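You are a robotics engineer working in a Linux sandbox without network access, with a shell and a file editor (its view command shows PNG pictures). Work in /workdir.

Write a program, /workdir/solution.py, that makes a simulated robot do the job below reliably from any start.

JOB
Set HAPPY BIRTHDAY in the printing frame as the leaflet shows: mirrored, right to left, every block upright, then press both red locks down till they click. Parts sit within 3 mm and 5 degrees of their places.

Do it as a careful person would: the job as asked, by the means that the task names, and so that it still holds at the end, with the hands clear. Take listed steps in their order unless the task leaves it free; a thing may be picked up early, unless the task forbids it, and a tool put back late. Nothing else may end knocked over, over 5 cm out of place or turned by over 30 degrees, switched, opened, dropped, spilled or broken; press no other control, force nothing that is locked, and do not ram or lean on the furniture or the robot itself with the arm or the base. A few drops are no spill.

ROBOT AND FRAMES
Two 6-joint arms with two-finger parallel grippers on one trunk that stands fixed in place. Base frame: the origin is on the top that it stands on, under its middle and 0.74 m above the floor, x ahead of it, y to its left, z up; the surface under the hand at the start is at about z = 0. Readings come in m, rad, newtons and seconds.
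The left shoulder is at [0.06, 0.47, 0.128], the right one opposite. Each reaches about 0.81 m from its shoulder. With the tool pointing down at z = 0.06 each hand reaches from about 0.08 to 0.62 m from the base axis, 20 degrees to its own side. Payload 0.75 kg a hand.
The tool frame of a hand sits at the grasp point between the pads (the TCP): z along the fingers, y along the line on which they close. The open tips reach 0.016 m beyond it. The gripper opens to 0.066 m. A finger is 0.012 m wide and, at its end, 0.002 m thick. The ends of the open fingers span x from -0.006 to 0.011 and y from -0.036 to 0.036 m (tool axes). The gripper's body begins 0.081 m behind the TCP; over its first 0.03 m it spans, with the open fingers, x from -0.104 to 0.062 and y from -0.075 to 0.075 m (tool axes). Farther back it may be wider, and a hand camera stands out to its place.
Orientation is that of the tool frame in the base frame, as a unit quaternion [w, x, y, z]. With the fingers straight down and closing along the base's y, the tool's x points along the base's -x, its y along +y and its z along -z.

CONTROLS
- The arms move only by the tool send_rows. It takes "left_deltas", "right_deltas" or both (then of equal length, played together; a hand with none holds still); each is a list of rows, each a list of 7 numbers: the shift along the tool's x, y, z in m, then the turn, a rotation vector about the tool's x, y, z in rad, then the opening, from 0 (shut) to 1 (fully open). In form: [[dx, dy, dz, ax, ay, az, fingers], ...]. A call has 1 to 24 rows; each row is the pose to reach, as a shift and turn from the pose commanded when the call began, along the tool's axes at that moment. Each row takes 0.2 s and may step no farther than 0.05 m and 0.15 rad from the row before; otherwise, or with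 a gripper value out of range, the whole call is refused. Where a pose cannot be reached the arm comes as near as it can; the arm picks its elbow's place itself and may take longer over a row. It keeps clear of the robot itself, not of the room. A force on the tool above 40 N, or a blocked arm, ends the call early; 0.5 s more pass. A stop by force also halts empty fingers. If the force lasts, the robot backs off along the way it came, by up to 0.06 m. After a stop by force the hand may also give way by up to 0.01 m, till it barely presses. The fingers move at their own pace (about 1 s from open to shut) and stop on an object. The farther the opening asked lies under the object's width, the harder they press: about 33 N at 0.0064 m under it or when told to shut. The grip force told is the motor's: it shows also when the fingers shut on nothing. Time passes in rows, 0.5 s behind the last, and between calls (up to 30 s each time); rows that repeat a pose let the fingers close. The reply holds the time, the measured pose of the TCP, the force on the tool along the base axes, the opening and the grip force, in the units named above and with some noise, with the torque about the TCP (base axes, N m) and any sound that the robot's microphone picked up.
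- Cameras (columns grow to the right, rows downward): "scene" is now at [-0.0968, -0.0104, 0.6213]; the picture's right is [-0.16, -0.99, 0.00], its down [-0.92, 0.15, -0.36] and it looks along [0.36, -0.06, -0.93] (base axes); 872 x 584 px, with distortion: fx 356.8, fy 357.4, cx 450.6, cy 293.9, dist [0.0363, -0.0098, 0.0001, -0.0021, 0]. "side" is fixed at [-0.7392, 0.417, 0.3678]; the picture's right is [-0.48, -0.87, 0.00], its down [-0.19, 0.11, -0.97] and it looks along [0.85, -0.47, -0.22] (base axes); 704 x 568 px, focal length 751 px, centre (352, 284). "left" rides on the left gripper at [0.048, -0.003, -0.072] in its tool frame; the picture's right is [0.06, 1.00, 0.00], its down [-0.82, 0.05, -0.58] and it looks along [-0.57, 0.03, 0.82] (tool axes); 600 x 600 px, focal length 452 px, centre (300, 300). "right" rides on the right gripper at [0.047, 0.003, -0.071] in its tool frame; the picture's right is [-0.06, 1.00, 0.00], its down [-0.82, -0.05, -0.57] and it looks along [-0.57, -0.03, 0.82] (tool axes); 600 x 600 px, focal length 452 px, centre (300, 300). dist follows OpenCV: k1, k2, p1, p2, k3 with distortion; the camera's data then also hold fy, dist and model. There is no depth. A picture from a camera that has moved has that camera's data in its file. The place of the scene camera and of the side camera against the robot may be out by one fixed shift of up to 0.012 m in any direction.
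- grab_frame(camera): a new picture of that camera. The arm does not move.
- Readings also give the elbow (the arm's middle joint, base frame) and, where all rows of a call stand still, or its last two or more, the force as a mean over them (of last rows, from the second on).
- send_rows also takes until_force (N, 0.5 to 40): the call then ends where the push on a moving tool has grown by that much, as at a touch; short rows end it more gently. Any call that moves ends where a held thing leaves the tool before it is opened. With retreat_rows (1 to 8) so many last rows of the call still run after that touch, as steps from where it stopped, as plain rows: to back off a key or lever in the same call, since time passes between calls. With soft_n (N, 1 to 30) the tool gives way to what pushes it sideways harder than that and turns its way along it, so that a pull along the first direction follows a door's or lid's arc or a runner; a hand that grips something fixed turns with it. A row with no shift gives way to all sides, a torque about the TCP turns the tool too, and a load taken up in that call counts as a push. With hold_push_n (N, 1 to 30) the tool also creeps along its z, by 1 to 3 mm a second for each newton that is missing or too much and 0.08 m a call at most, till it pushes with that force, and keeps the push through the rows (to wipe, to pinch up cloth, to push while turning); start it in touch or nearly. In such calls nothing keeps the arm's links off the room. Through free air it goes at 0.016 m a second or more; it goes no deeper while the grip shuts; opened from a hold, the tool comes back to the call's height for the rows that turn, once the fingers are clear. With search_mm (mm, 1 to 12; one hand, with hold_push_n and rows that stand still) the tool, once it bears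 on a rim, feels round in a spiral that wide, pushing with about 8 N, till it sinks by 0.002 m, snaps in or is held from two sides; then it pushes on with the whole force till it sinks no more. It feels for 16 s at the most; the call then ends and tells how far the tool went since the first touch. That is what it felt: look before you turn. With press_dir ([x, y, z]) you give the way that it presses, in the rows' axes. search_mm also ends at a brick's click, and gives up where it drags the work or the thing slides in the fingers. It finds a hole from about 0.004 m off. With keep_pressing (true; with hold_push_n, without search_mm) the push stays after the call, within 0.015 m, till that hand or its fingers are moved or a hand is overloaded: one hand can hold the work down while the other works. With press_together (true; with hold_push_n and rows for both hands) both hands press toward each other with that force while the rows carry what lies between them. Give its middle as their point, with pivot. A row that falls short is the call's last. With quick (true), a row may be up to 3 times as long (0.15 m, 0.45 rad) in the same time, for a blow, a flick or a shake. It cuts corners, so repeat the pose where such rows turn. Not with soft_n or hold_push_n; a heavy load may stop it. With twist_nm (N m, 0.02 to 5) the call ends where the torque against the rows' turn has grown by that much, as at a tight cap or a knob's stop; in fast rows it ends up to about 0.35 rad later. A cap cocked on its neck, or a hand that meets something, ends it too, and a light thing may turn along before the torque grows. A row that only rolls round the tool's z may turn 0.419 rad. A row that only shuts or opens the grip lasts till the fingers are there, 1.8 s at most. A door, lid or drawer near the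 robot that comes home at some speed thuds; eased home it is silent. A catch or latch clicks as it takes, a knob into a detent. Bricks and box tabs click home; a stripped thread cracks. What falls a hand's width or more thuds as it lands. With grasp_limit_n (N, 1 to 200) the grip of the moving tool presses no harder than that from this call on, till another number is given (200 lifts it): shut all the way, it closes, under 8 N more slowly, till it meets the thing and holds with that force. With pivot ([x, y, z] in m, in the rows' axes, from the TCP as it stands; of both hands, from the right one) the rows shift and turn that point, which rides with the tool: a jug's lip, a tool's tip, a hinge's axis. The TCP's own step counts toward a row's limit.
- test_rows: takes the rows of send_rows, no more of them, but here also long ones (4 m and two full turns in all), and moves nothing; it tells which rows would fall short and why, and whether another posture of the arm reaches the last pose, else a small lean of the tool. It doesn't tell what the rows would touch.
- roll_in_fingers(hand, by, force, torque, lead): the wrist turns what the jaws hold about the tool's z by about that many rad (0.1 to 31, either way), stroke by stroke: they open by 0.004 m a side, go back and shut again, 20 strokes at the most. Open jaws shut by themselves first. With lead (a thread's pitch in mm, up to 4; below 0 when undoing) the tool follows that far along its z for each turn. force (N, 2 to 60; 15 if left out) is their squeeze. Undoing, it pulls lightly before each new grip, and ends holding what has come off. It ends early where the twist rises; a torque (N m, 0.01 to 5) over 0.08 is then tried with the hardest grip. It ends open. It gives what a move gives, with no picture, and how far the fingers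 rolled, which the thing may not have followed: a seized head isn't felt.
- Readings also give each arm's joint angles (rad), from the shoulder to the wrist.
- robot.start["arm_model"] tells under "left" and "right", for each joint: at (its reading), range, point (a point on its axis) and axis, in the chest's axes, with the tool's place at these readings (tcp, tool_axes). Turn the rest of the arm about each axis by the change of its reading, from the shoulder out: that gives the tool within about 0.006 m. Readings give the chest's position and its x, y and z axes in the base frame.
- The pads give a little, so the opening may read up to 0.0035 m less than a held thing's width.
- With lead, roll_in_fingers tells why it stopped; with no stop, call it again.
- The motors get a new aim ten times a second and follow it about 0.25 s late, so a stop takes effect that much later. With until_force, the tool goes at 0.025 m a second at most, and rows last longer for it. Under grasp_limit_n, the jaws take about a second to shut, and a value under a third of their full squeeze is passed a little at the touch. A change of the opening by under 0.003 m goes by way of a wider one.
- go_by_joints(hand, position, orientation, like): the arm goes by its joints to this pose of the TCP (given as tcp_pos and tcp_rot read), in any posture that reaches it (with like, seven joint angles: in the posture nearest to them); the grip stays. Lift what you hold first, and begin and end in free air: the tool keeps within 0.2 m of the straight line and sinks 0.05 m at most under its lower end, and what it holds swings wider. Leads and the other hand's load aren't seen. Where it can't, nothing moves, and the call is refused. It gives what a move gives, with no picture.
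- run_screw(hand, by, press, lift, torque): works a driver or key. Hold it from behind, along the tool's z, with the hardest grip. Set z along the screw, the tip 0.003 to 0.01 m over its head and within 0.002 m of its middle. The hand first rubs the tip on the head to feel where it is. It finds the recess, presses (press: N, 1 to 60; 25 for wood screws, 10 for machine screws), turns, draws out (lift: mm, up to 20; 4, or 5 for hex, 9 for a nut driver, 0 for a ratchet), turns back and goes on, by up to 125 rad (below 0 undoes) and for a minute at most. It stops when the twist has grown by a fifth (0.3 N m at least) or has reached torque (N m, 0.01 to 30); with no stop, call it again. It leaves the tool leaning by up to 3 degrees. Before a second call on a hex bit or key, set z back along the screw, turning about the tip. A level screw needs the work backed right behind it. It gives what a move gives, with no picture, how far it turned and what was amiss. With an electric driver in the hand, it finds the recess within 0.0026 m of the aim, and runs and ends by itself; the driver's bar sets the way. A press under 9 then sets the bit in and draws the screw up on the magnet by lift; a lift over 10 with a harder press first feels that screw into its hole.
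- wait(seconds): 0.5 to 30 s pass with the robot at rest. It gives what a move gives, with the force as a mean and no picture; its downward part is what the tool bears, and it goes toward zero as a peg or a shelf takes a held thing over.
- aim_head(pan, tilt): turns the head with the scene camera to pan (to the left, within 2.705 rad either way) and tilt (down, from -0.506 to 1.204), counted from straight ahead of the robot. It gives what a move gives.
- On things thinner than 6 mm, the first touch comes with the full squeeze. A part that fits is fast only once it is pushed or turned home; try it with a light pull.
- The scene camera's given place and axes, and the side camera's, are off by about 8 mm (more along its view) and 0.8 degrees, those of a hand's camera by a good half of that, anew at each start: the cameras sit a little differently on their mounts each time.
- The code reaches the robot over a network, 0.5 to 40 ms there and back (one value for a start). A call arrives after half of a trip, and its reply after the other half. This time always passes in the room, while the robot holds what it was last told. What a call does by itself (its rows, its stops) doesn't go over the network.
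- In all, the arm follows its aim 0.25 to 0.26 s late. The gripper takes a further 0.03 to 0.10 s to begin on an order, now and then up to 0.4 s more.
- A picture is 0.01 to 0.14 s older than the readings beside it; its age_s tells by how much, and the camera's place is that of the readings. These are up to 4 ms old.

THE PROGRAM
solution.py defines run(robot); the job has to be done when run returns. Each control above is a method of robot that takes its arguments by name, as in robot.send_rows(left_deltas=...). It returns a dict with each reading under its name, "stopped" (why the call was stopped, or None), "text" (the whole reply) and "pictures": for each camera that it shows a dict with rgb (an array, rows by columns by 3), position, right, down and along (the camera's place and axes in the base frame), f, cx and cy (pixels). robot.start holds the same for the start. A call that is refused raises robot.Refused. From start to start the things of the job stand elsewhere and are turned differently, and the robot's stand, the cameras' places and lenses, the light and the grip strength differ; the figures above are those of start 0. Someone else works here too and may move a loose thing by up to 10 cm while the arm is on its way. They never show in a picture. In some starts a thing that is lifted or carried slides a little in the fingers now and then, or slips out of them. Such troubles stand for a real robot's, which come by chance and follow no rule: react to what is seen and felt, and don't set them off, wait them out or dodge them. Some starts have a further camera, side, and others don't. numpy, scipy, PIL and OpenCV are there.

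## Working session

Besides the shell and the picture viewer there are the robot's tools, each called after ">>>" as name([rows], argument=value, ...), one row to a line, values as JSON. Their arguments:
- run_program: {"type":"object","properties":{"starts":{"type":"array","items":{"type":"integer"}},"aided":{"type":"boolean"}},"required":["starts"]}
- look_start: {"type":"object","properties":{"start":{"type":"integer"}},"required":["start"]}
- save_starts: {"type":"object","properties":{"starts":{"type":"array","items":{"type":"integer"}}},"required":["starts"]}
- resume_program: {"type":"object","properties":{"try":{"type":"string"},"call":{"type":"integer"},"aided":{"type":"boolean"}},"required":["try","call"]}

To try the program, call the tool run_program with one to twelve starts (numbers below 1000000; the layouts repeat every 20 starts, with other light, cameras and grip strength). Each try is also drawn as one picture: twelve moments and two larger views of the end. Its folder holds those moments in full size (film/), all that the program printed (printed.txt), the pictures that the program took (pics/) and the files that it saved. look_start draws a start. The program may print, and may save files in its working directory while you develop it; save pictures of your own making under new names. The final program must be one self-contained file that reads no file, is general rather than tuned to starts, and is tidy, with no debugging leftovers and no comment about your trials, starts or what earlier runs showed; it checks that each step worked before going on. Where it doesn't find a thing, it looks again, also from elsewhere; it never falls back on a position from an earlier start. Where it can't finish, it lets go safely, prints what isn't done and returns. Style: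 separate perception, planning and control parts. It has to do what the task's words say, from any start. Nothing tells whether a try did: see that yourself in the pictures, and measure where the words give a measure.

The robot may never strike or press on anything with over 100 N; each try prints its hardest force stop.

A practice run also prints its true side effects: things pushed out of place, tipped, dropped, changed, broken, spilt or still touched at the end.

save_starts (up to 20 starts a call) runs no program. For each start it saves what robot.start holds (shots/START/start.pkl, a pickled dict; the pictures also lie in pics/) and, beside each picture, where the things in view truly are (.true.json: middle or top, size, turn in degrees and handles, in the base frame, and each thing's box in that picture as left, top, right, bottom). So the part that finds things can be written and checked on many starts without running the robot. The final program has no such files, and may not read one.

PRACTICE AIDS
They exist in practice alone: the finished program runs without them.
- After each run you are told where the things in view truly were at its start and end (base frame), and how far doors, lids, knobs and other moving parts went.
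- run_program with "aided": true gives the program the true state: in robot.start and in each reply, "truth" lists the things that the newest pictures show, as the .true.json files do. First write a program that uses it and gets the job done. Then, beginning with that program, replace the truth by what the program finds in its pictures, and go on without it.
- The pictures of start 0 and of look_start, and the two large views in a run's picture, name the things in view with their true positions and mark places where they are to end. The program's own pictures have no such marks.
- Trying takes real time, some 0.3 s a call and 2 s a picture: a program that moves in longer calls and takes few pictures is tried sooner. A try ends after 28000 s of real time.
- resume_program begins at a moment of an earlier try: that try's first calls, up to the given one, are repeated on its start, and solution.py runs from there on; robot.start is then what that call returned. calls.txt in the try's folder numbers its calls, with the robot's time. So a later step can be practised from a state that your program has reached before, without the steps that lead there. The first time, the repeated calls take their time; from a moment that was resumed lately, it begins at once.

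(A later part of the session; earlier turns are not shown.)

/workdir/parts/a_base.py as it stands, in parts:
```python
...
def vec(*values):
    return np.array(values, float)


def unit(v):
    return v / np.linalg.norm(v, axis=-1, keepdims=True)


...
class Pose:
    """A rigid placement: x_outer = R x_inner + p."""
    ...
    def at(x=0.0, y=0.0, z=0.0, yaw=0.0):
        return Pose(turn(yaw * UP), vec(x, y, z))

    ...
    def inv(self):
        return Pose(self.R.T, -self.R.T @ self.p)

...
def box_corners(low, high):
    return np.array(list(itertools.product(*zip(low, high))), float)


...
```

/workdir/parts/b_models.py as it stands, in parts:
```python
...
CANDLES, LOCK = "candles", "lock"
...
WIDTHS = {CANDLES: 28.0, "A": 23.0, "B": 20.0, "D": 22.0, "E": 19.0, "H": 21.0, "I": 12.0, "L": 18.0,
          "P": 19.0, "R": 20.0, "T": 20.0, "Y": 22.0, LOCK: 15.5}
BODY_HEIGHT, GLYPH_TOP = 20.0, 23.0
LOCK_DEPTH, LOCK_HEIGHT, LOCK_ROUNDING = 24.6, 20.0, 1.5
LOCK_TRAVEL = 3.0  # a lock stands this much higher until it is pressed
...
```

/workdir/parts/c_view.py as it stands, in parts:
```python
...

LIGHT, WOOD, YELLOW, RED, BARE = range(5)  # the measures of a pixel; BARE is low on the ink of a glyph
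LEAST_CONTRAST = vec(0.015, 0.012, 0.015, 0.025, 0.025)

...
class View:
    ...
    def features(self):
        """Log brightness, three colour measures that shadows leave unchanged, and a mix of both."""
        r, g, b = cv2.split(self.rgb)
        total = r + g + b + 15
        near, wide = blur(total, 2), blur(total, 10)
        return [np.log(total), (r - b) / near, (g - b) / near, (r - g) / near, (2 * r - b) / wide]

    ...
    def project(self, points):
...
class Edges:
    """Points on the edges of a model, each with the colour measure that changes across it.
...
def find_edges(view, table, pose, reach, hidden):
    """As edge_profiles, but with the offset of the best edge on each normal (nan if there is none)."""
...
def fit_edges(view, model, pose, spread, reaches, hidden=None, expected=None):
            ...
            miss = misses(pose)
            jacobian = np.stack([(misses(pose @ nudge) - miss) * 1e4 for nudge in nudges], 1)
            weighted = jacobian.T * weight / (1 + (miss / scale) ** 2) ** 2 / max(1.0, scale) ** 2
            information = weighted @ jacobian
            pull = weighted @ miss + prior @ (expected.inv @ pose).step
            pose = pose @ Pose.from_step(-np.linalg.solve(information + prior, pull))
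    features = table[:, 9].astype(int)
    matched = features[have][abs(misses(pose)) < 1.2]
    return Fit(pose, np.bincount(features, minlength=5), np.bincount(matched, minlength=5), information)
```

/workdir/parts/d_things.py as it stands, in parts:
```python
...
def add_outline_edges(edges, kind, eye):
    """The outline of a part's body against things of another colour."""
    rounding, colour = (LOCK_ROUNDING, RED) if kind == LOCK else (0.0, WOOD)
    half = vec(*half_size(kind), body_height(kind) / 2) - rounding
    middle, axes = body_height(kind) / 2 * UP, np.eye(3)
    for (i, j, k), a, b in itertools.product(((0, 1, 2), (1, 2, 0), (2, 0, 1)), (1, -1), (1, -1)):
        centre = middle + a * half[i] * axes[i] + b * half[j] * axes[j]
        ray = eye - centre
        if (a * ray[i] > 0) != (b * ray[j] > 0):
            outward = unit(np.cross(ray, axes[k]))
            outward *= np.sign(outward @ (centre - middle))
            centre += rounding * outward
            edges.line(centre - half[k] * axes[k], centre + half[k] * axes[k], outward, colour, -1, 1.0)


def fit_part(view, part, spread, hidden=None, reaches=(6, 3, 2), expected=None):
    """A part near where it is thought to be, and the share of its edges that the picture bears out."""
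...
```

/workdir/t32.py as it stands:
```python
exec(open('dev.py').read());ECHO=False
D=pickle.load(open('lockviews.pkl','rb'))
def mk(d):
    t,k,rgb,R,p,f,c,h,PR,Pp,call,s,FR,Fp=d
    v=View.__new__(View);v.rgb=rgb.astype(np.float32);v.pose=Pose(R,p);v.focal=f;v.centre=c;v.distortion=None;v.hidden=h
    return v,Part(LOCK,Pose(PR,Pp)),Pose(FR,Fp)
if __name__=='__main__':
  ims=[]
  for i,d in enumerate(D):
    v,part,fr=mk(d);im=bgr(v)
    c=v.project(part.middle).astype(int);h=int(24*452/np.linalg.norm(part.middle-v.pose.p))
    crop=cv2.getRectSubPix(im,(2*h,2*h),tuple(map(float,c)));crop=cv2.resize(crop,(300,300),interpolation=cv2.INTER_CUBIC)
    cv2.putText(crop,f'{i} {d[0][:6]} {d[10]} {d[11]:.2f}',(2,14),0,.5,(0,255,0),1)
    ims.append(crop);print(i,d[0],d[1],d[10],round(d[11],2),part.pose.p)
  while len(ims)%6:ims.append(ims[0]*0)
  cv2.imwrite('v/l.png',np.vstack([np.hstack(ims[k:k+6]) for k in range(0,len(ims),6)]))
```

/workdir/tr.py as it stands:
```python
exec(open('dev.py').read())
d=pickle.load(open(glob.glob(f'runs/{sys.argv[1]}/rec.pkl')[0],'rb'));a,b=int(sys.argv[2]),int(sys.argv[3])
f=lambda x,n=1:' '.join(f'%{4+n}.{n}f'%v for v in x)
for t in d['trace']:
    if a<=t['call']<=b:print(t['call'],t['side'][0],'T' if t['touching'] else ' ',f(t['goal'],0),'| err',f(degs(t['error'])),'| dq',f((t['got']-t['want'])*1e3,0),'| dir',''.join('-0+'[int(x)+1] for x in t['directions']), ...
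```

View /workdir/v/l.png

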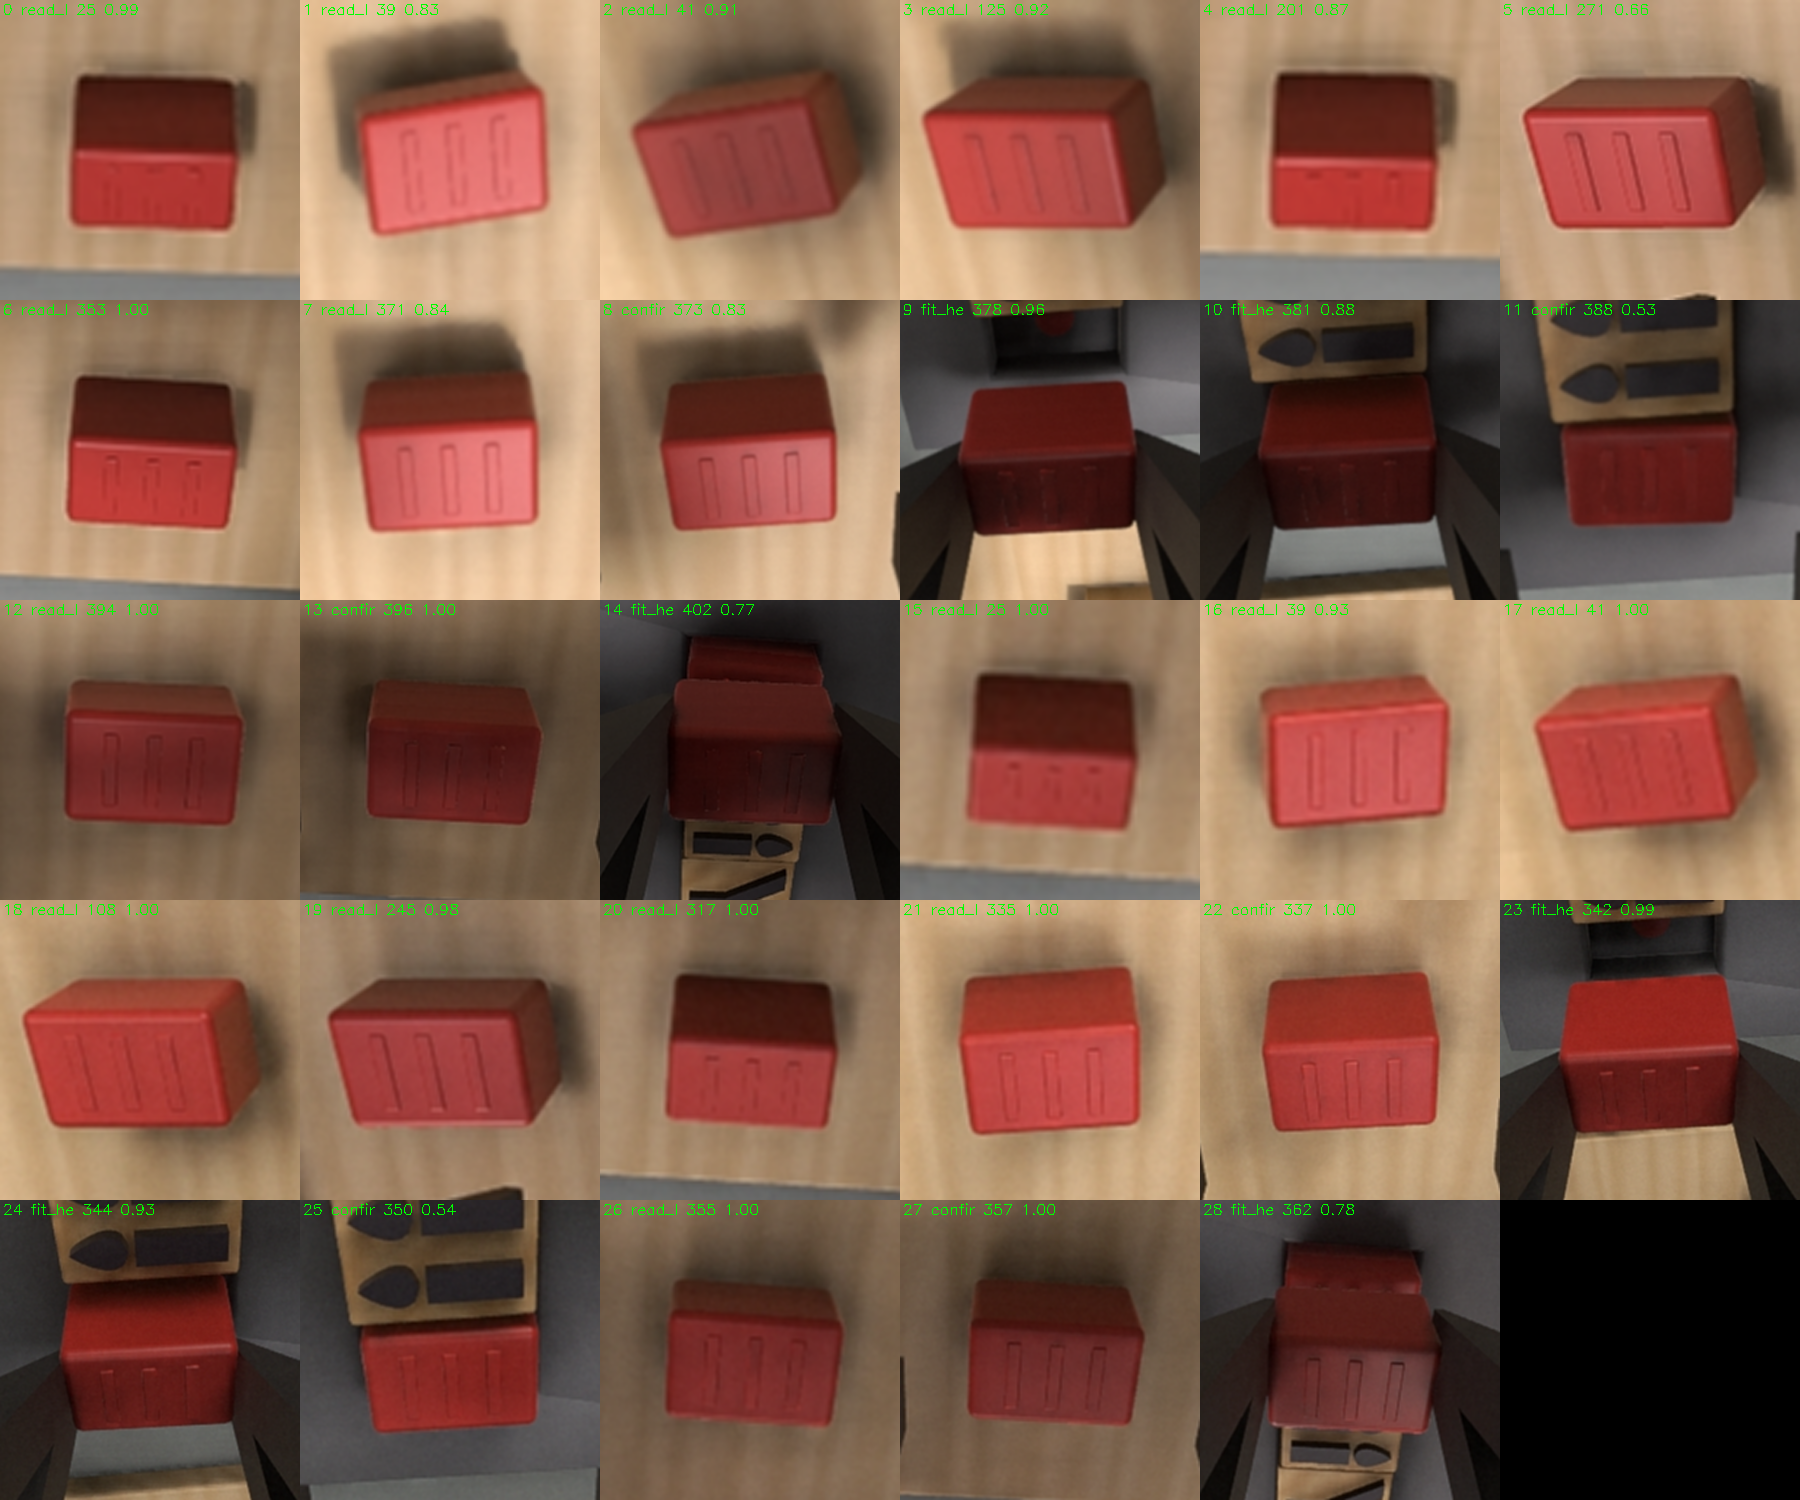

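```bash
cd /workdir && python3 - <<'E'
import re
p='parts/c_view.py';s=open(p).read()
s=s.replace('''LIGHT, WOOD, YELLOW, RED, BARE = range(5)  # the measures of a pixel; BARE is low on the ink of a glyph
LEAST_CONTRAST = vec(0.015, 0.012, 0.015, 0.025, 0.025)''','''# The measures of a pixel. BARE is low on the ink of a glyph, and PAINT is high on a lock.
LIGHT, WOOD, YELLOW, RED, BARE, PAINT = range(6)
LEAST_CONTRAST = vec(0.015, 0.012, 0.015, 0.025, 0.025, 0.012)''')
s=s.replace('''"""Log brightness, three colour measures that shadows leave unchanged, and a mix of both."""''','''"""Log brightness, three colour measures that shadows leave unchanged, and two for exact edges."""''')
s=s.replace("(2 * r - b) / wide]","(2 * r - b) / wide,\n                (r - 1.3 * g) / wide]")
s=s.replace("minlength=5","minlength=6")
open(p,'w').write(s)
p='parts/d_things.py';s=open(p).read()
s=s.replace("(LOCK_ROUNDING, RED) if","(LOCK_ROUNDING, PAINT) if")
open(p,'w').write(s)
E
cat > t33.py <<'E'
exec(open('t32.py').read().split("if __name__")[0])
V=[mk(d) for d in D]
def run():
  for i,(v,part,fr) in enumerate(V):
    if D[i][0]=='fit_held' or i in(11,25):continue
    p,s=fit_part(v,part,[3,3,3,.005,.005,.2],reaches=(6,3,2));print(i,round(s,2),p.pose.p,end=' | ')
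    yield p
  print()
P=list(run())
idx=[i for i in range(len(V)) if not(D[i][0]=='fit_held' or i in(11,25))]
# joint fit of dims, z fixed at 8 (soft 0.4)
obs=[]
for i,p in zip(idx,P):
    v=V[i][0];e=Edges();add_outline_edges(e,LOCK,p.pose.inv(v.pose.p))
    t,px,n,f=find_edges(v,e.table,p.pose,3,None);ok=~np.isnan(f)
    obs.append((v,p,px[ok]+n[ok]*f[ok,None]))
def sd(v,pose,px,dims):
    # signed distance of pixels to the silhouette of a rounded box
    hx,hy,h,r=dims;c=pose(box_corners((-hx+r,-hy+r,r),(hx-r,hy-r,h-r)))
    S=unit(np.random.RandomState(0).randn(300,3))*r
    from scipy.spatial import ConvexHull
    q=v.project((c[:,None]+S).reshape(-1,3));eq=ConvexHull(q).equations
    return (px@eq[:,:2].T+eq[:,2]).max(1)*np.linalg.norm(pose.p-v.pose.p)/452
def res(x):
    out=[]
    for k,(v,p,px) in enumerate(obs):
        a=x[4+4*k:8+4*k];pose=Pose.at(p.pose.p[0]+a[0],p.pose.p[1]+a[1],8+a[2],p.pose.yaw+a[3])
        out+= [sd(v,pose,px,x[:4])/.15,[a[2]/.15]]
    return np.concatenate(out)
x0=np.r_[12.3,7.75,20,1.5,np.zeros(4*len(obs))]
r=least_squares(res,x0,loss='soft_l1',max_nfev=12,diff_step=None,x_scale=np.r_[[1]*4,[1,1,1,.05]*len(obs)]);print(r.x[:4],r.x[6::4],np.median(abs(r.fun))*.15)
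E
time python3 t33.py; grep -h '"lock"\|lock' shots/0/pics/000_scene.true.json | head; python3 -c "
import json
d=json.load(open('shots/0/pics/000_scene.true.json'))
for t in (d if isinstance(d,list) else d.get('things',d)):print(t)
" | head -30
```

```text
0 1.0 [ 53.92 181.54   6.87] | 1 1.0 [ 112.5  -312.56    9.73] | 2 0.97 [ 111.45 -310.84    8.78] | 3 1.0 [ 111.29 -310.8     9.17] | 4 1.0 [ 54.45 181.27   6.78] | 5 1.0 [ 54.45 183.16   9.02] | 6 1.0 [ 53.82 182.8    8.27] | 7 1.0 [ 112.21 -312.31    8.8 ] | 8 1.0 [ 111.73 -311.89    8.75] | 12 1.0 [ 54.04 182.83   8.7 ] | 13 1.0 [ 53.71 183.22   8.57] | 15 1.0 [ 61.4  188.64   6.61] | 16 0.9 [ 125.56 -289.83    6.54] | 17 1.0 [ 126.02 -289.84    7.81] | 18 1.0 [ 125.53 -290.13    8.39] | 19 1.0 [ 62.16 189.83   8.87] | 20 1.0 [ 61.48 189.53   8.03] | 21 1.0 [ 125.58 -290.03    8.02] | 22 1.0 [ 125.23 -290.12    8.09] | 26 1.0 [ 61.74 189.04   8.82] | 27 1.0 [ 61.56 189.67   9.35] | 
[12.4   7.78 20.26  1.8 ] [-0.39  0.01  0.19  0.84 -0.55  0.64 -0.05  0.27  0.35  0.06 -0.01 -0.31 -1.51 -0.07  0.14  0.41 -0.04 -0.24 -0.28  0.14  0.77] 0.03969790415103512
{"time_s": 0.0, "things": [{"name": "printing frame", "centre": [0.161, 0.001, 0.009], "size": [0.21, 0.116, 0.017], "yaw": -91.0, "tilt": 0, "foot_top_z": [0.0, 0.017], "box": [362, 251, 482, 326]}, {"name": "candle ornament block", "centre": [0.12, -0.235, 0.02], "size": [0.028, 0.025, 0.023], "yaw": -90.0, "tilt": 0, "foot_top_z": [0.008, 0.031], "box": [540, 277, 561, 296]}, {"name": "letter h block", "centre": [0.18, -0.175, 0.02], "size": [0.021, 0.025, 0.023], "yaw": -88.0, "tilt": 0, "foot_top_z": [0.008, 0.031], "box": [504, 253, 519, 271]}, {"name": "letter a block", "centre": [0.175, 0.239, 0.02], "size": [0.023, 0.025, 0.023], "yaw": -93.0, "tilt": 0, "foot_top_z":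 [0.008, 0.031], "box": [279, 290, 298, 309]}, {"name": "letter p block", "centre": [0.06, -0.175, 0.02], "size": [0.019, 0.025, 0.023], "yaw": -94.0, "tilt": 0, "foot_top_z": [0.008, 0.031], "box": [519, 313, 534, 331]}, {"name": "letter p block", "centre": [0.06, -0.295, 0.02], "size": [0.019, 0.025, 0.023], "yaw": -87.0, "tilt": 0, "foot_top_z": [0.008, 0.031], "box": [583, 302, 601, 321]}, {"name": "letter y block", "centre": [0.24, -0.235, 0.02], "size": [0.022, 0.025, 0.023], "yaw": -88.0, "tilt": 0, "foot_top_z": [0.008, 0.031], "box": [526, 221, 542, 239]}, {"name": "candle ornament block", "centre": [0.115, 0.3, 0.02], "size": [0.028, 0.025, 0.023], "yaw": -91.0, "tilt": 0, "foot_top_z": [0.008, 0.031], "box": [241, 326, 264, 346]}, {"name": "letter b block", "centre": [0.055, 0.301, 0.02], "size": [0.02, 0.025, 0.023], "yaw": -87.0, "tilt": 0, "foot_top_z": [0.008, 0.031], "box": [242, 361, 261, 380]}, {"name": "letter i block", "centre": [0.115, 0.24, 0.02], "size": [0.012, 0.025, 0.023], "yaw": -90.0, "tilt": 0, "foot_top_z": [0.008, 0.031], "box": [283, 322, 295, 340]}, {"name": "letter r block", "centre": [0.12, -0.175, 0.02], "size": [0.02, 0.025, 0.023], "yaw": -84.0, "tilt": 0, "foot_top_z": [0.008, 0.031], "box": [510, 282, 527, 300]}, {"name": "letter t block", "centre": [0.114, 0.18, 0.02], "size": [0.02, 0.025, 0.023], "yaw": -94.0, "tilt": 0, "foot_top_z": [0.008, 0.031], "box": [316, 317, 331, 334]}, {"name": "letter h block", "centre": [0.18, -0.235, 0.02], "size": [0.021, 0.025, 0.023], "yaw": -89.0, "tilt": 0, "foot_top_z": [0.008, 0.031], "box": [533, 248, 550, 267]}, {"name": "letter d block", "centre": [0.175, 0.299, 0.02], "size": [0.022, 0.025, 0.023], "yaw": -91.0, "tilt": 0, "foot_top_z": [0.008, 0.031], "box": [245, 295, 264, 313]}, {"name":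 "letter a block", "centre": [0.06, -0.235, 0.02], "size": [0.023, 0.025, 0.023], "yaw": -92.0, "tilt": 0, "foot_top_z": [0.008, 0.031], "box": [549, 308, 569, 326]}, {"name": "letter y block", "centre": [0.055, 0.241, 0.02], "size": [0.022, 0.025, 0.023], "yaw": -90.0, "tilt": 0, "foot_top_z": [0.008, 0.031], "box": [279, 356, 297, 374]}]}
{'name': 'printing frame', 'centre': [0.161, 0.001, 0.009], 'size': [0.21, 0.116, 0.017], 'yaw': -91.0, 'tilt': 0, 'foot_top_z': [0.0, 0.017], 'box': [362, 251, 482, 326]}
{'name': 'candle ornament block', 'centre': [0.12, -0.235, 0.02], 'size': [0.028, 0.025, 0.023], 'yaw': -90.0, 'tilt': 0, 'foot_top_z': [0.008, 0.031], 'box': [540, 277, 561, 296]}
{'name': 'letter h block', 'centre': [0.18, -0.175, 0.02], 'size': [0.021, 0.025, 0.023], 'yaw': -88.0, 'tilt': 0, 'foot_top_z': [0.008, 0.031], 'box': [504, 253, 519, 271]}
{'name': 'letter a block', 'centre': [0.175, 0.239, 0.02], 'size': [0.023, 0.025, 0.023], 'yaw': -93.0, 'tilt': 0, 'foot_top_z': [0.008, 0.031], 'box': [279, 290, 298, 309]}
{'name': 'letter p block', 'centre': [0.06, -0.175, 0.02], 'size': [0.019, 0.025, 0.023], 'yaw': -94.0, 'tilt': 0, 'foot_top_z': [0.008, 0.031], 'box': [519, 313, 534, 331]}
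{'name': 'letter p block', 'centre': [0.06, -0.295, 0.02], 'size': [0.019, 0.025, 0.023], 'yaw': -87.0, 'tilt': 0, 'foot_top_z': [0.008, 0.031], 'box': [583, 302, 601, 321]}
{'name': 'letter y block', 'centre': [0.24, -0.235, 0.02], 'size': [0.022, 0.025, 0.023], 'yaw': -88.0, 'tilt': 0, 'foot_top_z': [0.008, 0.031], 'box': [526, 221, 542, 239]}
{'name': 'candle ornament block', 'centre': [0.115, 0.3, 0.02], 'size': [0.028, 0.025, 0.023], 'yaw': -91.0, 'tilt': 0, 'foot_top_z': [0.008, 0.031], 'box': [241, 326, 264, 346]}
{'name': 'letter b block', 'centre': [0.055, 0.301, 0.02], 'size': [0.02, 0.025, 0.023], 'yaw': -87.0, 'tilt': 0, 'foot_top_z': [0.008, 0.031], 'box': [242, 361, 261, 380]}
{'name': 'letter i block', 'centre': [0.115, 0.24, 0.02], 'size': [0.012, 0.025, 0.023], 'yaw': -90.0, 'tilt': 0, 'foot_top_z': [0.008, 0.031], 'box': [283, 322, 295, 340]}
{'name': 'letter r block', 'centre': [0.12, -0.175, 0.02], 'size': [0.02, 0.025, 0.023], 'yaw': -84.0, 'tilt': 0, 'foot_top_z': [0.008, 0.031], 'box': [510, 282, 527, 300]}
{'name': 'letter t block', 'centre': [0.114, 0.18, 0.02], 'size': [0.02, 0.025, 0.023], 'yaw': -94.0, 'tilt': 0, 'foot_top_z': [0.008, 0.031], 'box': [316, 317, 331, 334]}
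{'name': 'letter h block', 'centre': [0.18, -0.235, 0.02], 'size': [0.021, 0.025, 0.023], 'yaw': -89.0, 'tilt': 0, 'foot_top_z': [0.008, 0.031], 'box': [533, 248, 550, 267]}
{'name': 'letter d block', 'centre': [0.175, 0.299, 0.02], 'size': [0.022, 0.025, 0.023], 'yaw': -91.0, 'tilt': 0, 'foot_top_z': [0.008, 0.031], 'box': [245, 295, 264, 313]}
{'name': 'letter a block', 'centre': [0.06, -0.235, 0.02], 'size': [0.023, 0.025, 0.023], 'yaw': -92.0, 'tilt': 0, 'foot_top_z': [0.008, 0.031], 'box': [549, 308, 569, 326]}
{'name': 'letter y block', 'centre': [0.055, 0.241, 0.02], 'size': [0.022, 0.025, 0.023], 'yaw': -90.0, 'tilt': 0, 'foot_top_z': [0.008, 0.031], 'box': [279, 356, 297, 374]}
real	0m10.651s
user	0m11.272s
sys	0m0.324s
```

```bash
cd /workdir && sed -i 's/LOCK_DEPTH, LOCK_HEIGHT, LOCK_ROUNDING = 24.6, 20.0, 1.5/LOCK_DEPTH, LOCK_HEIGHT, LOCK_ROUNDING = 24.7, 20.2, 1.7/; s/LOCK: 15.5}/LOCK: 15.6}/' parts/b_models.py && grep -E "SET|STOPPED|HEARD|PRESS|home" runs/011_start15/notes.txt; sed -n '/^335/,$p' runs/011_start15/notes.txt | cut -c1-200 | head -60; cat runs/011_start15/printed.txt | tail -40 | cut -c1-400
```

```text
64:   home [-0.2 -0.2 9.2] (0.50 4.70 -1.40)
67: SET candles [-0.2 -0.1 0.5 -0.5 -0.0 0.1]
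83:   home [-0.6 -0.2 9.4] (0.50 6.30 0.00)
86: SET H [-0.4 0.0 0.2 -0.5 0.1 -0.0]
103:   home [-0.1 -0.1 9.1] (1.10 6.70 -1.30)
106: SET A [-0.3 0.1 0.4 -0.1 -0.2 -0.1]
119:   home [-0.5 -0.8 9.5] (1.20 6.50 -0.20)
122: SET P [-0.4 -0.3 1.1 -0.2 0.1 0.0]
140:   home [-0.4 -1.0 9.5] (2.10 8.30 -0.40)
143: SET P [-0.4 -0.3 1.2 -0.3 0.1 -0.0]
157:   home [-0.4 -0.4 9.1] (1.60 8.10 -1.30)
160: SET Y [-0.2 0.6 0.4 -0.2 -0.0 0.0]
179:   home [0.2 0.7 8.9] (-1.40 3.80 1.40)
182: SET candles [0.3 0.5 0.4 0.5 0.1 0.2]
197:   home [0.4 0.7 9.1] (-0.90 9.30 1.40)
200: SET B [0.4 0.2 0.5 0.4 0.2 0.1]
213:   home [0.4 0.7 9.0] (-0.80 8.30 2.40)
216: SET I [0.3 0.5 0.8 0.1 0.0 -0.0]
238:   home [-0.3 0.3 8.9] (0.50 6.30 -0.30)
241: SET R [-0.4 0.3 0.4 -0.1 0.2 0.0]
257:   home [0.5 1.5 9.8] (-0.50 9.80 4.50)
260: SET T [0.3 1.3 0.9 0.2 0.1 0.2]
276:   home [-0.5 -0.0 9.9] (1.20 6.00 -0.80)
279: SET H [-0.4 0.7 0.2 -0.5 0.1 -0.2]
294:   home [0.1 0.3 9.2] (-1.80 6.70 3.20)
297: SET D [0.2 0.8 0.2 0.6 0.0 -0.3]
312:   home [0.0 -0.2 9.0] (0.10 5.70 1.40)
315: SET A [0.1 0.7 1.2 0.0 0.1 0.1]
328:   home [0.4 0.1 8.6] (-0.60 6.10 2.40)
331: SET Y [0.2 0.5 0.7 0.2 0.0 -0.1]
347:   home [-0.2 -0.4 9.6] (1.10 7.70 -0.80)
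350: SET lock None
350: SETBACK lock in the far row the lock in the far row doesn't sit right
363: HEARD snap
363: SETBACK lock in the far row something holds the left arm back
380: SETBACK lock in the far row something holds the left arm back
397: SETBACK lock in the far row something holds the left arm back
414: SETBACK lock in the far row something holds the left arm back
431: SETBACK lock in the far row something holds the left arm back
448: SETBACK lock in the far row something holds the left arm back
465: SETBACK lock in the far row something holds the left arm back
335: ((lock 1.00 [125.6 -289.7 7.3]))
335: plan lock right 2.11 38.60 lean 12.00 None
337:   confirm lock 1.00 [-0.3 -0.1 0.2 0.7 -0.0 -0.0]
337:   settled 0 [-0.1 -0.9 -0.1 -0.2 -0.3 -0.1]
338:   settled 0 [-0.4 -0.4 0.1 -0.2 -0.1 0.1]
339:   width 24.00 24.70 [9.3 0.3 26.9]
342:   held 0.99 [0.1 -0.1 1.0 1.7 -0.4 0.1]
342:   frame 0.96 72 [-0.3 -0.2 0.4 0.2 -0.1 -0.0]
342:   settled 0 [1.3 -0.8 0.4 0.1 -1.2 -0.2]
344:   held 0.93 [-0.0 -0.4 0.5 -0.1 0.0 0.1]
344:   frame 0.93 41 [-0.2 -0.2 -0.1 0.0 0.0 0.1]
345:   settled 1 [-0.5 -0.3 1.4 -0.1 0.0 -0.1]
346:   entered [-0.2 -0.7 9.5]
347:   home [-0.2 -0.4 9.6] (1.10 7.70 -0.80)
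350:   frame 0.91 64 [0.3 0.5 -0.6 0.0 -0.1 -0.0]
350:   confirm lock 0.54 [-0.5 -0.2 -0.2 -0.0 0.0 -0.1]
350: SET lock None
350: SETBACK lock in the far row the lock in the far row doesn't sit right
351: plan lock left 0.84 38.60 lean 0.00 None
355: ((lock 1.00 [61.8 189.0 8.6]))
355: plan lock left 0.84 38.60 lean 0.00 None
357:   confirm lock 1.00 [-0.2 0.6 0.5 -0.1 0.3 -0.2]
357:   settled 0 [-1.0 -0.5 0.2 -0.1 -0.1 0.0]
358:   settled 0 [-0.2 -0.3 -0.4 -0.1 -0.1 0.0]
359:   width 24.00 24.20 [0.3 0.2 27.3]
362:   held 0.78 [-0.0 -1.2 0.3 -0.0 0.3 -0.3]
362:   frame 0.85 98 [0.2 -0.4 0.1 -0.4 -0.1 0.0]
362:   settled 0 [-0.6 -1.1 0.0 0.2 0.4 0.0]
363: HEARD snap
363: SETBACK lock in the far row something holds the left arm back
370: plan lock left 0.83 38.60 lean 0.00 None
372: ((lock 1.00 [61.3 189.4 8.9]))
372: plan lock left 0.83 38.60 lean 0.00 None
374:   confirm lock 1.00 [0.3 -0.2 -0.3 -0.2 0.2 -0.2]
374:   settled 0 [0.3 -0.8 -0.0 0.0 -0.0 -0.1]
375:   settled 0 [-0.2 -0.5 -0.1 0.1 0.1 -0.1]
376:   width 24.00 23.70 [0.2 0.6 27.0]
379:   held 0.83 [0.1 -0.7 1.4 0.3 -0.2 -0.3]
379:   frame 0.82 98 [0.0 -0.0 -0.1 0.0 0.0 -0.0]
379:   settled 0 [-0.9 -0.6 -1.6 -0.4 0.1 0.1]
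380: SETBACK lock in the far row something holds the left arm back
387: plan lock left 0.83 38.60 lean 0.00 None
389: ((lock 1.00 [61.6 188.8 8.5]))
389: plan lock left 0.83 38.60 lean 0.00 None
391:   confirm lock 1.00 [-0.2 -0.1 0.1 0.0 0.4 -0.3]
391:   settled 0 [0.9 0.1 0.7 0.2 0.2 -0.2]
392:   settled 0 [0.0 -0.3 0.4 0.2 -0.0 -0.2]
393:   width 24.00 23.50 [0.0 0.3 26.5]
396:   held 0.82 [0.2 -1.3 1.2 -0.6 -0.3 -0.1]
396:   frame 0.85 100 [-0.1 0.2 -0.0 -0.0 -0.0 -0.1]
396:   settled 0 [-0.6 -0.2 -0.3 -0.4 -0.5 -0.3]
397: SETBACK lock in the far row something holds the left arm back
404: plan lock left 0.83 38.60 lean 0.00 None
406: ((lock 1.00 [61.8 188.0 8.5]))
406: plan lock left 0.83 38.60 lean 0.00 None
408:   confirm lock 1.00 [-0.1 -0.1 0.2 -0.1 0.3 -0.0]
408:   settled 0 [-0.0 -0.0 -0.0 -0.1 -0.1 -0.1]
409:   settled 0 [-0.4 0.2 0.0 -0.1 -0.1 -0.1]
410:   width 24.00 23.40 [0.4 -0.2 26.9]
413:   held 0.84 [0.2 -0.7 1.1 -0.1 -0.2 -0.4]
lock in the far row: the lock in the far row doesn't sit right
lock in the far row: something holds the left arm back
lock in the far row: something holds the left arm back
lock in the far row: something holds the left arm back
lock in the far row: something holds the left arm back
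lock in the far row: something holds the left arm back
lock in the far row: something holds the left arm back
lock in the far row: something holds the left arm back
Giving up: the lock in the far row didn't work in 8 tries
Not done: set the lock in the far row; set the lock in the near row; press the lock in the far row; press the lock in the near row
```

```bash
cd /workdir && grep -hE "settled" runs/011_start15/notes.txt runs/011_start2/notes.txt | awk '{print $3}' | sort -n | uniq -c; grep -E "settled [4-9]" runs/011_*/notes.txt; python3 tr.py 011_start15 222 238
```

```text
    138 0
     18 1
      7 2
      3 3
      1 4
      2 5
      1 7
      1 8
      3 9
runs/011_start15/notes.txt:62:   settled 9 [0.5 0.6 -0.4 -0.1 0.2 0.2]
runs/011_start15/notes.txt:101:   settled 4 [-1.5 -0.3 0.3 -0.0 -0.3 -0.2]
runs/011_start15/notes.txt:138:   settled 5 [-0.4 0.3 0.1 -0.1 0.4 0.3]
runs/011_start15/notes.txt:236:   settled 7 [-0.6 -0.3 0.7 0.0 0.2 -0.2]
runs/011_start2/notes.txt:98:   settled 9 [-0.1 0.9 1.1 -0.0 0.3 0.1]
runs/011_start2/notes.txt:222:   settled 9 [1.2 -0.1 -1.0 -0.3 0.4 0.2]
runs/011_start2/notes.txt:244:   settled 5 [1.4 -0.1 -1.7 -0.2 1.4 0.1]
runs/011_start2/notes.txt:308:   settled 8 [2.0 0.1 0.9 0.1 0.1 0.4]
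223 r    122 -166   35 | err  -0.3  -0.4  -0.3  -0.0   0.1  -0.2 | dq   -1    2   -3   -0    3   -3 | dir 0++0-+ | F   -0    0    2
225 r    122 -167   68 | err   0.9   0.1   1.1   0.1   0.1  -0.0 | dq    0   -0    4   -2   -3    1 | dir 0--0+0 | F    1   -0   -3
226 r    159  -24   69 | err   0.4   1.0   0.6  -0.1   0.1  -0.3 | dq    2    0    1    1    0   -3 | dir -+-+++ | F   -1   -4   -0
228 r    159  -26   46 | err   0.8  -0.6   0.4   0.1   0.2  -0.1 | dq   -0    0    1   -3    1   -0 | dir 0++--0 | F    0    0    0
230 r    159  -27   46 | err   0.2  -0.7   0.5   0.1   0.1  -0.0 | dq   -1    1   -0   -2    0   -0 | dir +00000 | F    0    1   -0
231 r    159  -27   45 | err   0.0  -0.6  -0.0  -0.0  -0.0   0.0 | dq   -1    0   -1    0    0   -1 | dir +00000 | F    1   -0   -0
232 r    159  -27   45 | err  -0.1  -0.6  -0.1  -0.0  -0.0  -0.0 | dq   -1    0   -1    0    1   -1 | dir +00000 | F   -0    0   -0
233 r    159  -27   45 | err   0.0  -0.5  -0.0  -0.0  -0.0   0.0 | dq   -1    0   -0    0    0   -1 | dir +00000 | F    0   -0   -0
234 r    159  -27   45 | err   0.0  -0.4   0.0   0.0   0.0  -0.1 | dq   -1    0   -0   -0    0   -2 | dir +00000 | F    1    1   -1
235 r    159  -27   45 | err   0.0  -0.4  -0.1  -0.0  -0.0  -0.0 | dq   -1    0   -0    0    0   -1 | dir +00000 | F    1    0   -1
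236 r    159  -27   45 | err  -0.1  -0.3   0.0  -0.0  -0.0  -0.0 | dq   -1    0   -1    0    0   -1 | dir +00000 | F    1    0    0
237 r    159  -27   38 | err   0.0  -0.1  -0.2   0.0   0.2  -0.2 | dq    0    2   -4   -1    6   -2 | dir 0++0-0 | F   -0    1    1
238 r    158  -33   35 | err  -1.9   0.3  -0.1   0.2  -0.4  -0.1 | dq    2    1   -1   -2   -7    2 | dir --+0-0 | F    0    6   -0
```

```bash
cd /workdir && python3 tr.py 011_start2 86 100; echo; python3 tr.py 011_start2 210 224; echo; python3 tr.py 011_start2 297 310; echo;  python3 tr.py 011_start15 50 64
```

```text
87 r    187   -7   47 | err  -0.4   1.1   1.4   0.1   0.1  -0.1 | dq    3    3    0   -3   -2    3 | dir +++--0 | F    1    0    1
89 r    187   -7   46 | err  -0.3   1.2   1.4  -0.2   0.1   0.1 | dq    1    3   -1    4   -0    1 | dir -+-000 | F   -0   -4   -0
90 r    187   -7   47 | err   0.2   1.0   0.9   0.1  -0.1   0.0 | dq    2   -1    6   -1   -6    3 | dir ---0+0 | F   -0    0   -3
91 r    187   -7   46 | err  -0.9   0.2   1.6  -0.1  -0.1   0.1 | dq    0    4   -1    2   -4    1 | dir -+-000 | F   -2   -5   -1
92 r    187   -8   47 | err   0.1  -0.5   1.2  -0.1   0.1   0.1 | dq   -2    3   -1    1   -0   -1 | dir --+000 | F    1    6   -0
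93 r    187   -8   46 | err  -0.1  -0.4   0.4   0.1  -0.1  -0.0 | dq   -0    0    1   -1   -3   -0 | dir +00000 | F    0    2    0
94 r    187   -8   45 | err  -0.3   0.8  -0.2   0.0  -0.0  -0.1 | dq    2   -0   -1   -0    1    1 | dir +00000 | F    0    0   -1
95 r    187   -8   45 | err  -0.2   0.9  -0.3   0.0  -0.0   0.0 | dq    2   -1   -0   -0    1    2 | dir -0-000 | F   -1   -2   -1
96 r    187   -8   46 | err   0.7   1.1  -0.0   0.0   0.2   0.0 | dq    2   -1    2   -1    2    3 | dir -+-000 | F   -0   -5    0
97 r    187   -8   46 | err  -0.1   1.0  -0.1  -0.1  -0.1  -0.0 | dq    1   -1    2    2   -1    1 | dir -+-000 | F   -3   -4   -1
98 r    187   -8   46 | err  -0.2   0.9   0.0   0.0   0.0   0.0 | dq    2   -0    0   -0   -0    2 | dir -+-000 | F   -1   -3    0
99 r    186   -8   69 | err  -0.0  -0.1   1.9   0.1  -0.1   0.0 | dq   -0    0    6   -0   -9    1 | dir 0--0+0 | F    0    1   -3
100 r    166 -243   68 | err  -0.9  -0.4   0.4   0.0  -0.0   0.1 | dq    0    4   -2   -0   -2    2 | dir --+--- | F    1    2    0

211 l    136  -62   47 | err   0.7  -0.5   2.1  -0.1   0.3   0.1 | dq    2    3    1   -3    1    1 | dir +++0-0 | F    1   -1    1
213 l    136  -62   45 | err  -0.2  -0.3   0.9  -0.1  -0.1  -0.0 | dq    1    0    3   -1   -5    1 | dir -00000 | F   -0   -3    0
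214 l    136  -62   47 | err   0.2  -0.2  -0.3   0.1   0.1   0.0 | dq   -0   -0   -1    1    3   -0 | dir 0--0+0 | F    0   -1   -1
215 l    136  -61   47 | err   0.0   0.5  -0.1  -0.1   0.1   0.0 | dq   -0    1   -2   -2    2    0 | dir -00000 | F    1    1    0
216 l    136  -61   48 | err   0.0   0.6  -0.1  -0.2  -0.0  -0.0 | dq    0   -0   -0   -3   -0    1 | dir +00000 | F   -0    4   -1
217 l    136  -61   48 | err  -0.2   0.4  -0.2   0.0  -0.0   0.2 | dq   -1    1   -2    0    1   -3 | dir +00000 | F   -0    4   -2
218 l    136  -62   48 | err   0.0   0.4  -0.1   0.0  -0.0   0.0 | dq   -1    0   -1    0    0   -1 | dir 000000 | F    0    3   -0
219 l    136  -62   48 | err  -0.2   0.4  -0.1   0.0  -0.2  -0.0 | dq   -1   -1    2    0   -4   -1 | dir 000000 | F    0   -0   -0
220 l    136  -62   48 | err  -0.1   0.4  -0.2   0.0  -0.0   0.0 | dq   -1    0   -2    0    1   -1 | dir 000000 | F   -1   -0   -0
221 l    136  -62   48 | err  -0.3   0.4   0.0  -0.0   0.0   0.0 | dq   -1    1   -3    0    1   -1 | dir 000000 | F    0   -2    0
222 l    136  -62   48 | err   0.2  -0.1  -0.0  -0.0   0.0  -0.0 | dq    0   -1    2   -0   -1    0 | dir +00000 | F    0   -0   -1
223 l    136  -62   39 | err  -0.9  -0.0  -0.2   0.0   0.2  -0.2 | dq    1    6  -12   -1   10    3 | dir -+++-0 | F   -1   -1    1
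224 l    136  -69   36 | err   2.1   0.3   0.0  -0.1   0.6   0.0 | dq   -0    1   -1   -3   11    1 | dir ++-0+0 | F   -1   10    2

297 r    137   15   67 | err  -0.2  -0.2  -1.2   0.2  -0.0  -0.1 | dq    1   -1   -2   -4    3    0 | dir ++--++ | F   -1   -5   -0
299 r    137   15   46 | err  -0.0   1.1   0.8   0.1   0.2  -0.1 | dq    3    2   -1   -2    2    1 | dir -+++-0 | F    0   -0    1
301 r    137   15   45 | err  -0.1   0.9  -0.0   0.1  -0.1   0.2 | dq    2   -1    2   -1   -3    5 | dir -0-000 | F   -0   -1   -1
302 r    137   15   45 | err  -0.4   0.8  -0.3   0.1  -0.1   0.0 | dq    2   -1   -0   -1   -1    3 | dir -0-000 | F   -1   -2   -1
303 r    137   16   45 | err  -1.2   0.6   0.5   0.1  -0.4  -0.0 | dq    1   -0    3    0   -9    1 | dir -00000 | F    0    4   -0
304 r    137   14   45 | err   0.5   0.5   0.9  -0.0  -0.0   0.1 | dq    1   -0    4    0   -4    3 | dir --+0-0 | F    0    5   -0
305 r    137   14   44 | err   0.9  -0.8  -0.0  -0.1   0.3   0.2 | dq   -2    0   -1    1    5    1 | dir -00000 | F   -1   -2   -1
306 r    137   13   44 | err  -0.1  -1.1  -0.1   0.1  -0.1   0.1 | dq   -2   -0    0   -1   -2    0 | dir +00000 | F    0    1    0
307 r    137   13   44 | err   0.1  -0.7   1.2  -0.0  -0.0  -0.1 | dq   -1    2    2    0   -3   -3 | dir +0+000 | F    0    2    0
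308 r    137   13   45 | err   0.6   0.1   0.9  -0.1   0.2  -0.1 | dq   -1    1    1    2    1   -3 | dir +--0+0 | F    1   -0   -2
309 r    137   12   37 | err   0.9  -0.1   0.5  -0.1   0.2   0.1 | dq   -1    0    1    2    3   -0 | dir -+++-- | F    0    0    2
310 r    137    9   34 | err  -1.3  -0.2  -1.0  -0.0  -0.5   0.0 | dq   -1   -2    0    2   -6   -1 | dir --+0-0 | F    1    6   -1

51 r    207  -58   46 | err   0.1   0.9   0.6  -0.1   0.1   0.0 | dq    2    1    1    1   -0    1 | dir -+++-0 | F    1    1    0
53 r    207  -58   45 | err   0.1   1.1   0.6  -0.1   0.1   0.0 | dq    2    1    1    1   -0    1 | dir -+-000 | F   -1   -3    0
54 r    207  -58   45 | err  -0.3   0.9  -0.0   0.1  -0.1   0.1 | dq    3   -1    2   -1   -2    4 | dir -+-000 | F   -2   -3    1
55 r    207  -58   45 | err  -0.5   0.9  -0.3  -0.2   0.0   0.1 | dq    1    1   -2    3    2    1 | dir -0-000 | F    1   -1    0
56 r    207  -57   45 | err  -0.1   0.8  -0.1   0.1  -0.1  -0.0 | dq    2   -2    2   -1   -2    3 | dir -0-000 | F   -1   -1   -1
57 r    207  -57   45 | err  -0.2   0.6  -0.2   0.0   0.0  -0.0 | dq    2   -0   -0   -0    1    2 | dir -0-000 | F   -1   -1   -0
58 r    207  -57   45 | err  -0.1   0.5  -0.1   0.0   0.0  -0.0 | dq    1   -0    0   -0    0    1 | dir -0-000 | F   -1   -0   -2
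59 r    207  -57   45 | err  -0.3   0.3  -0.2   0.0  -0.2   0.0 | dq    1   -1    1    1   -3    0 | dir -00000 | F    0    0   -1
60 r    207  -59   46 | err  -0.2   0.3   0.4  -0.1   0.2   0.0 | dq    1    3   -4    0    5    1 | dir --+0-0 | F    2    4   -2
61 r    207  -59   45 | err   0.2   0.7  -0.5  -0.1   0.1   0.0 | dq    1   -1   -0    1    3    1 | dir -0-000 | F   -2   -2   -1
62 r    207  -59   46 | err   0.5   0.6  -0.1   0.1   0.1  -0.0 | dq    2   -1    2   -2    0    3 | dir -0-000 | F   -1   -1   -1
63 r    207  -59   37 | err   0.5  -0.1   0.6   0.0   0.2   0.1 | dq    0    2   -1   -2    3    3 | dir -++0-0 | F    0    0    1
64 r    207  -64   34 | err  -1.5   0.2  -0.4   0.1  -0.2  -0.0 | dq    2    1   -4   -1   -1    2 | dir --+0-0 | F    0    5   -1
```

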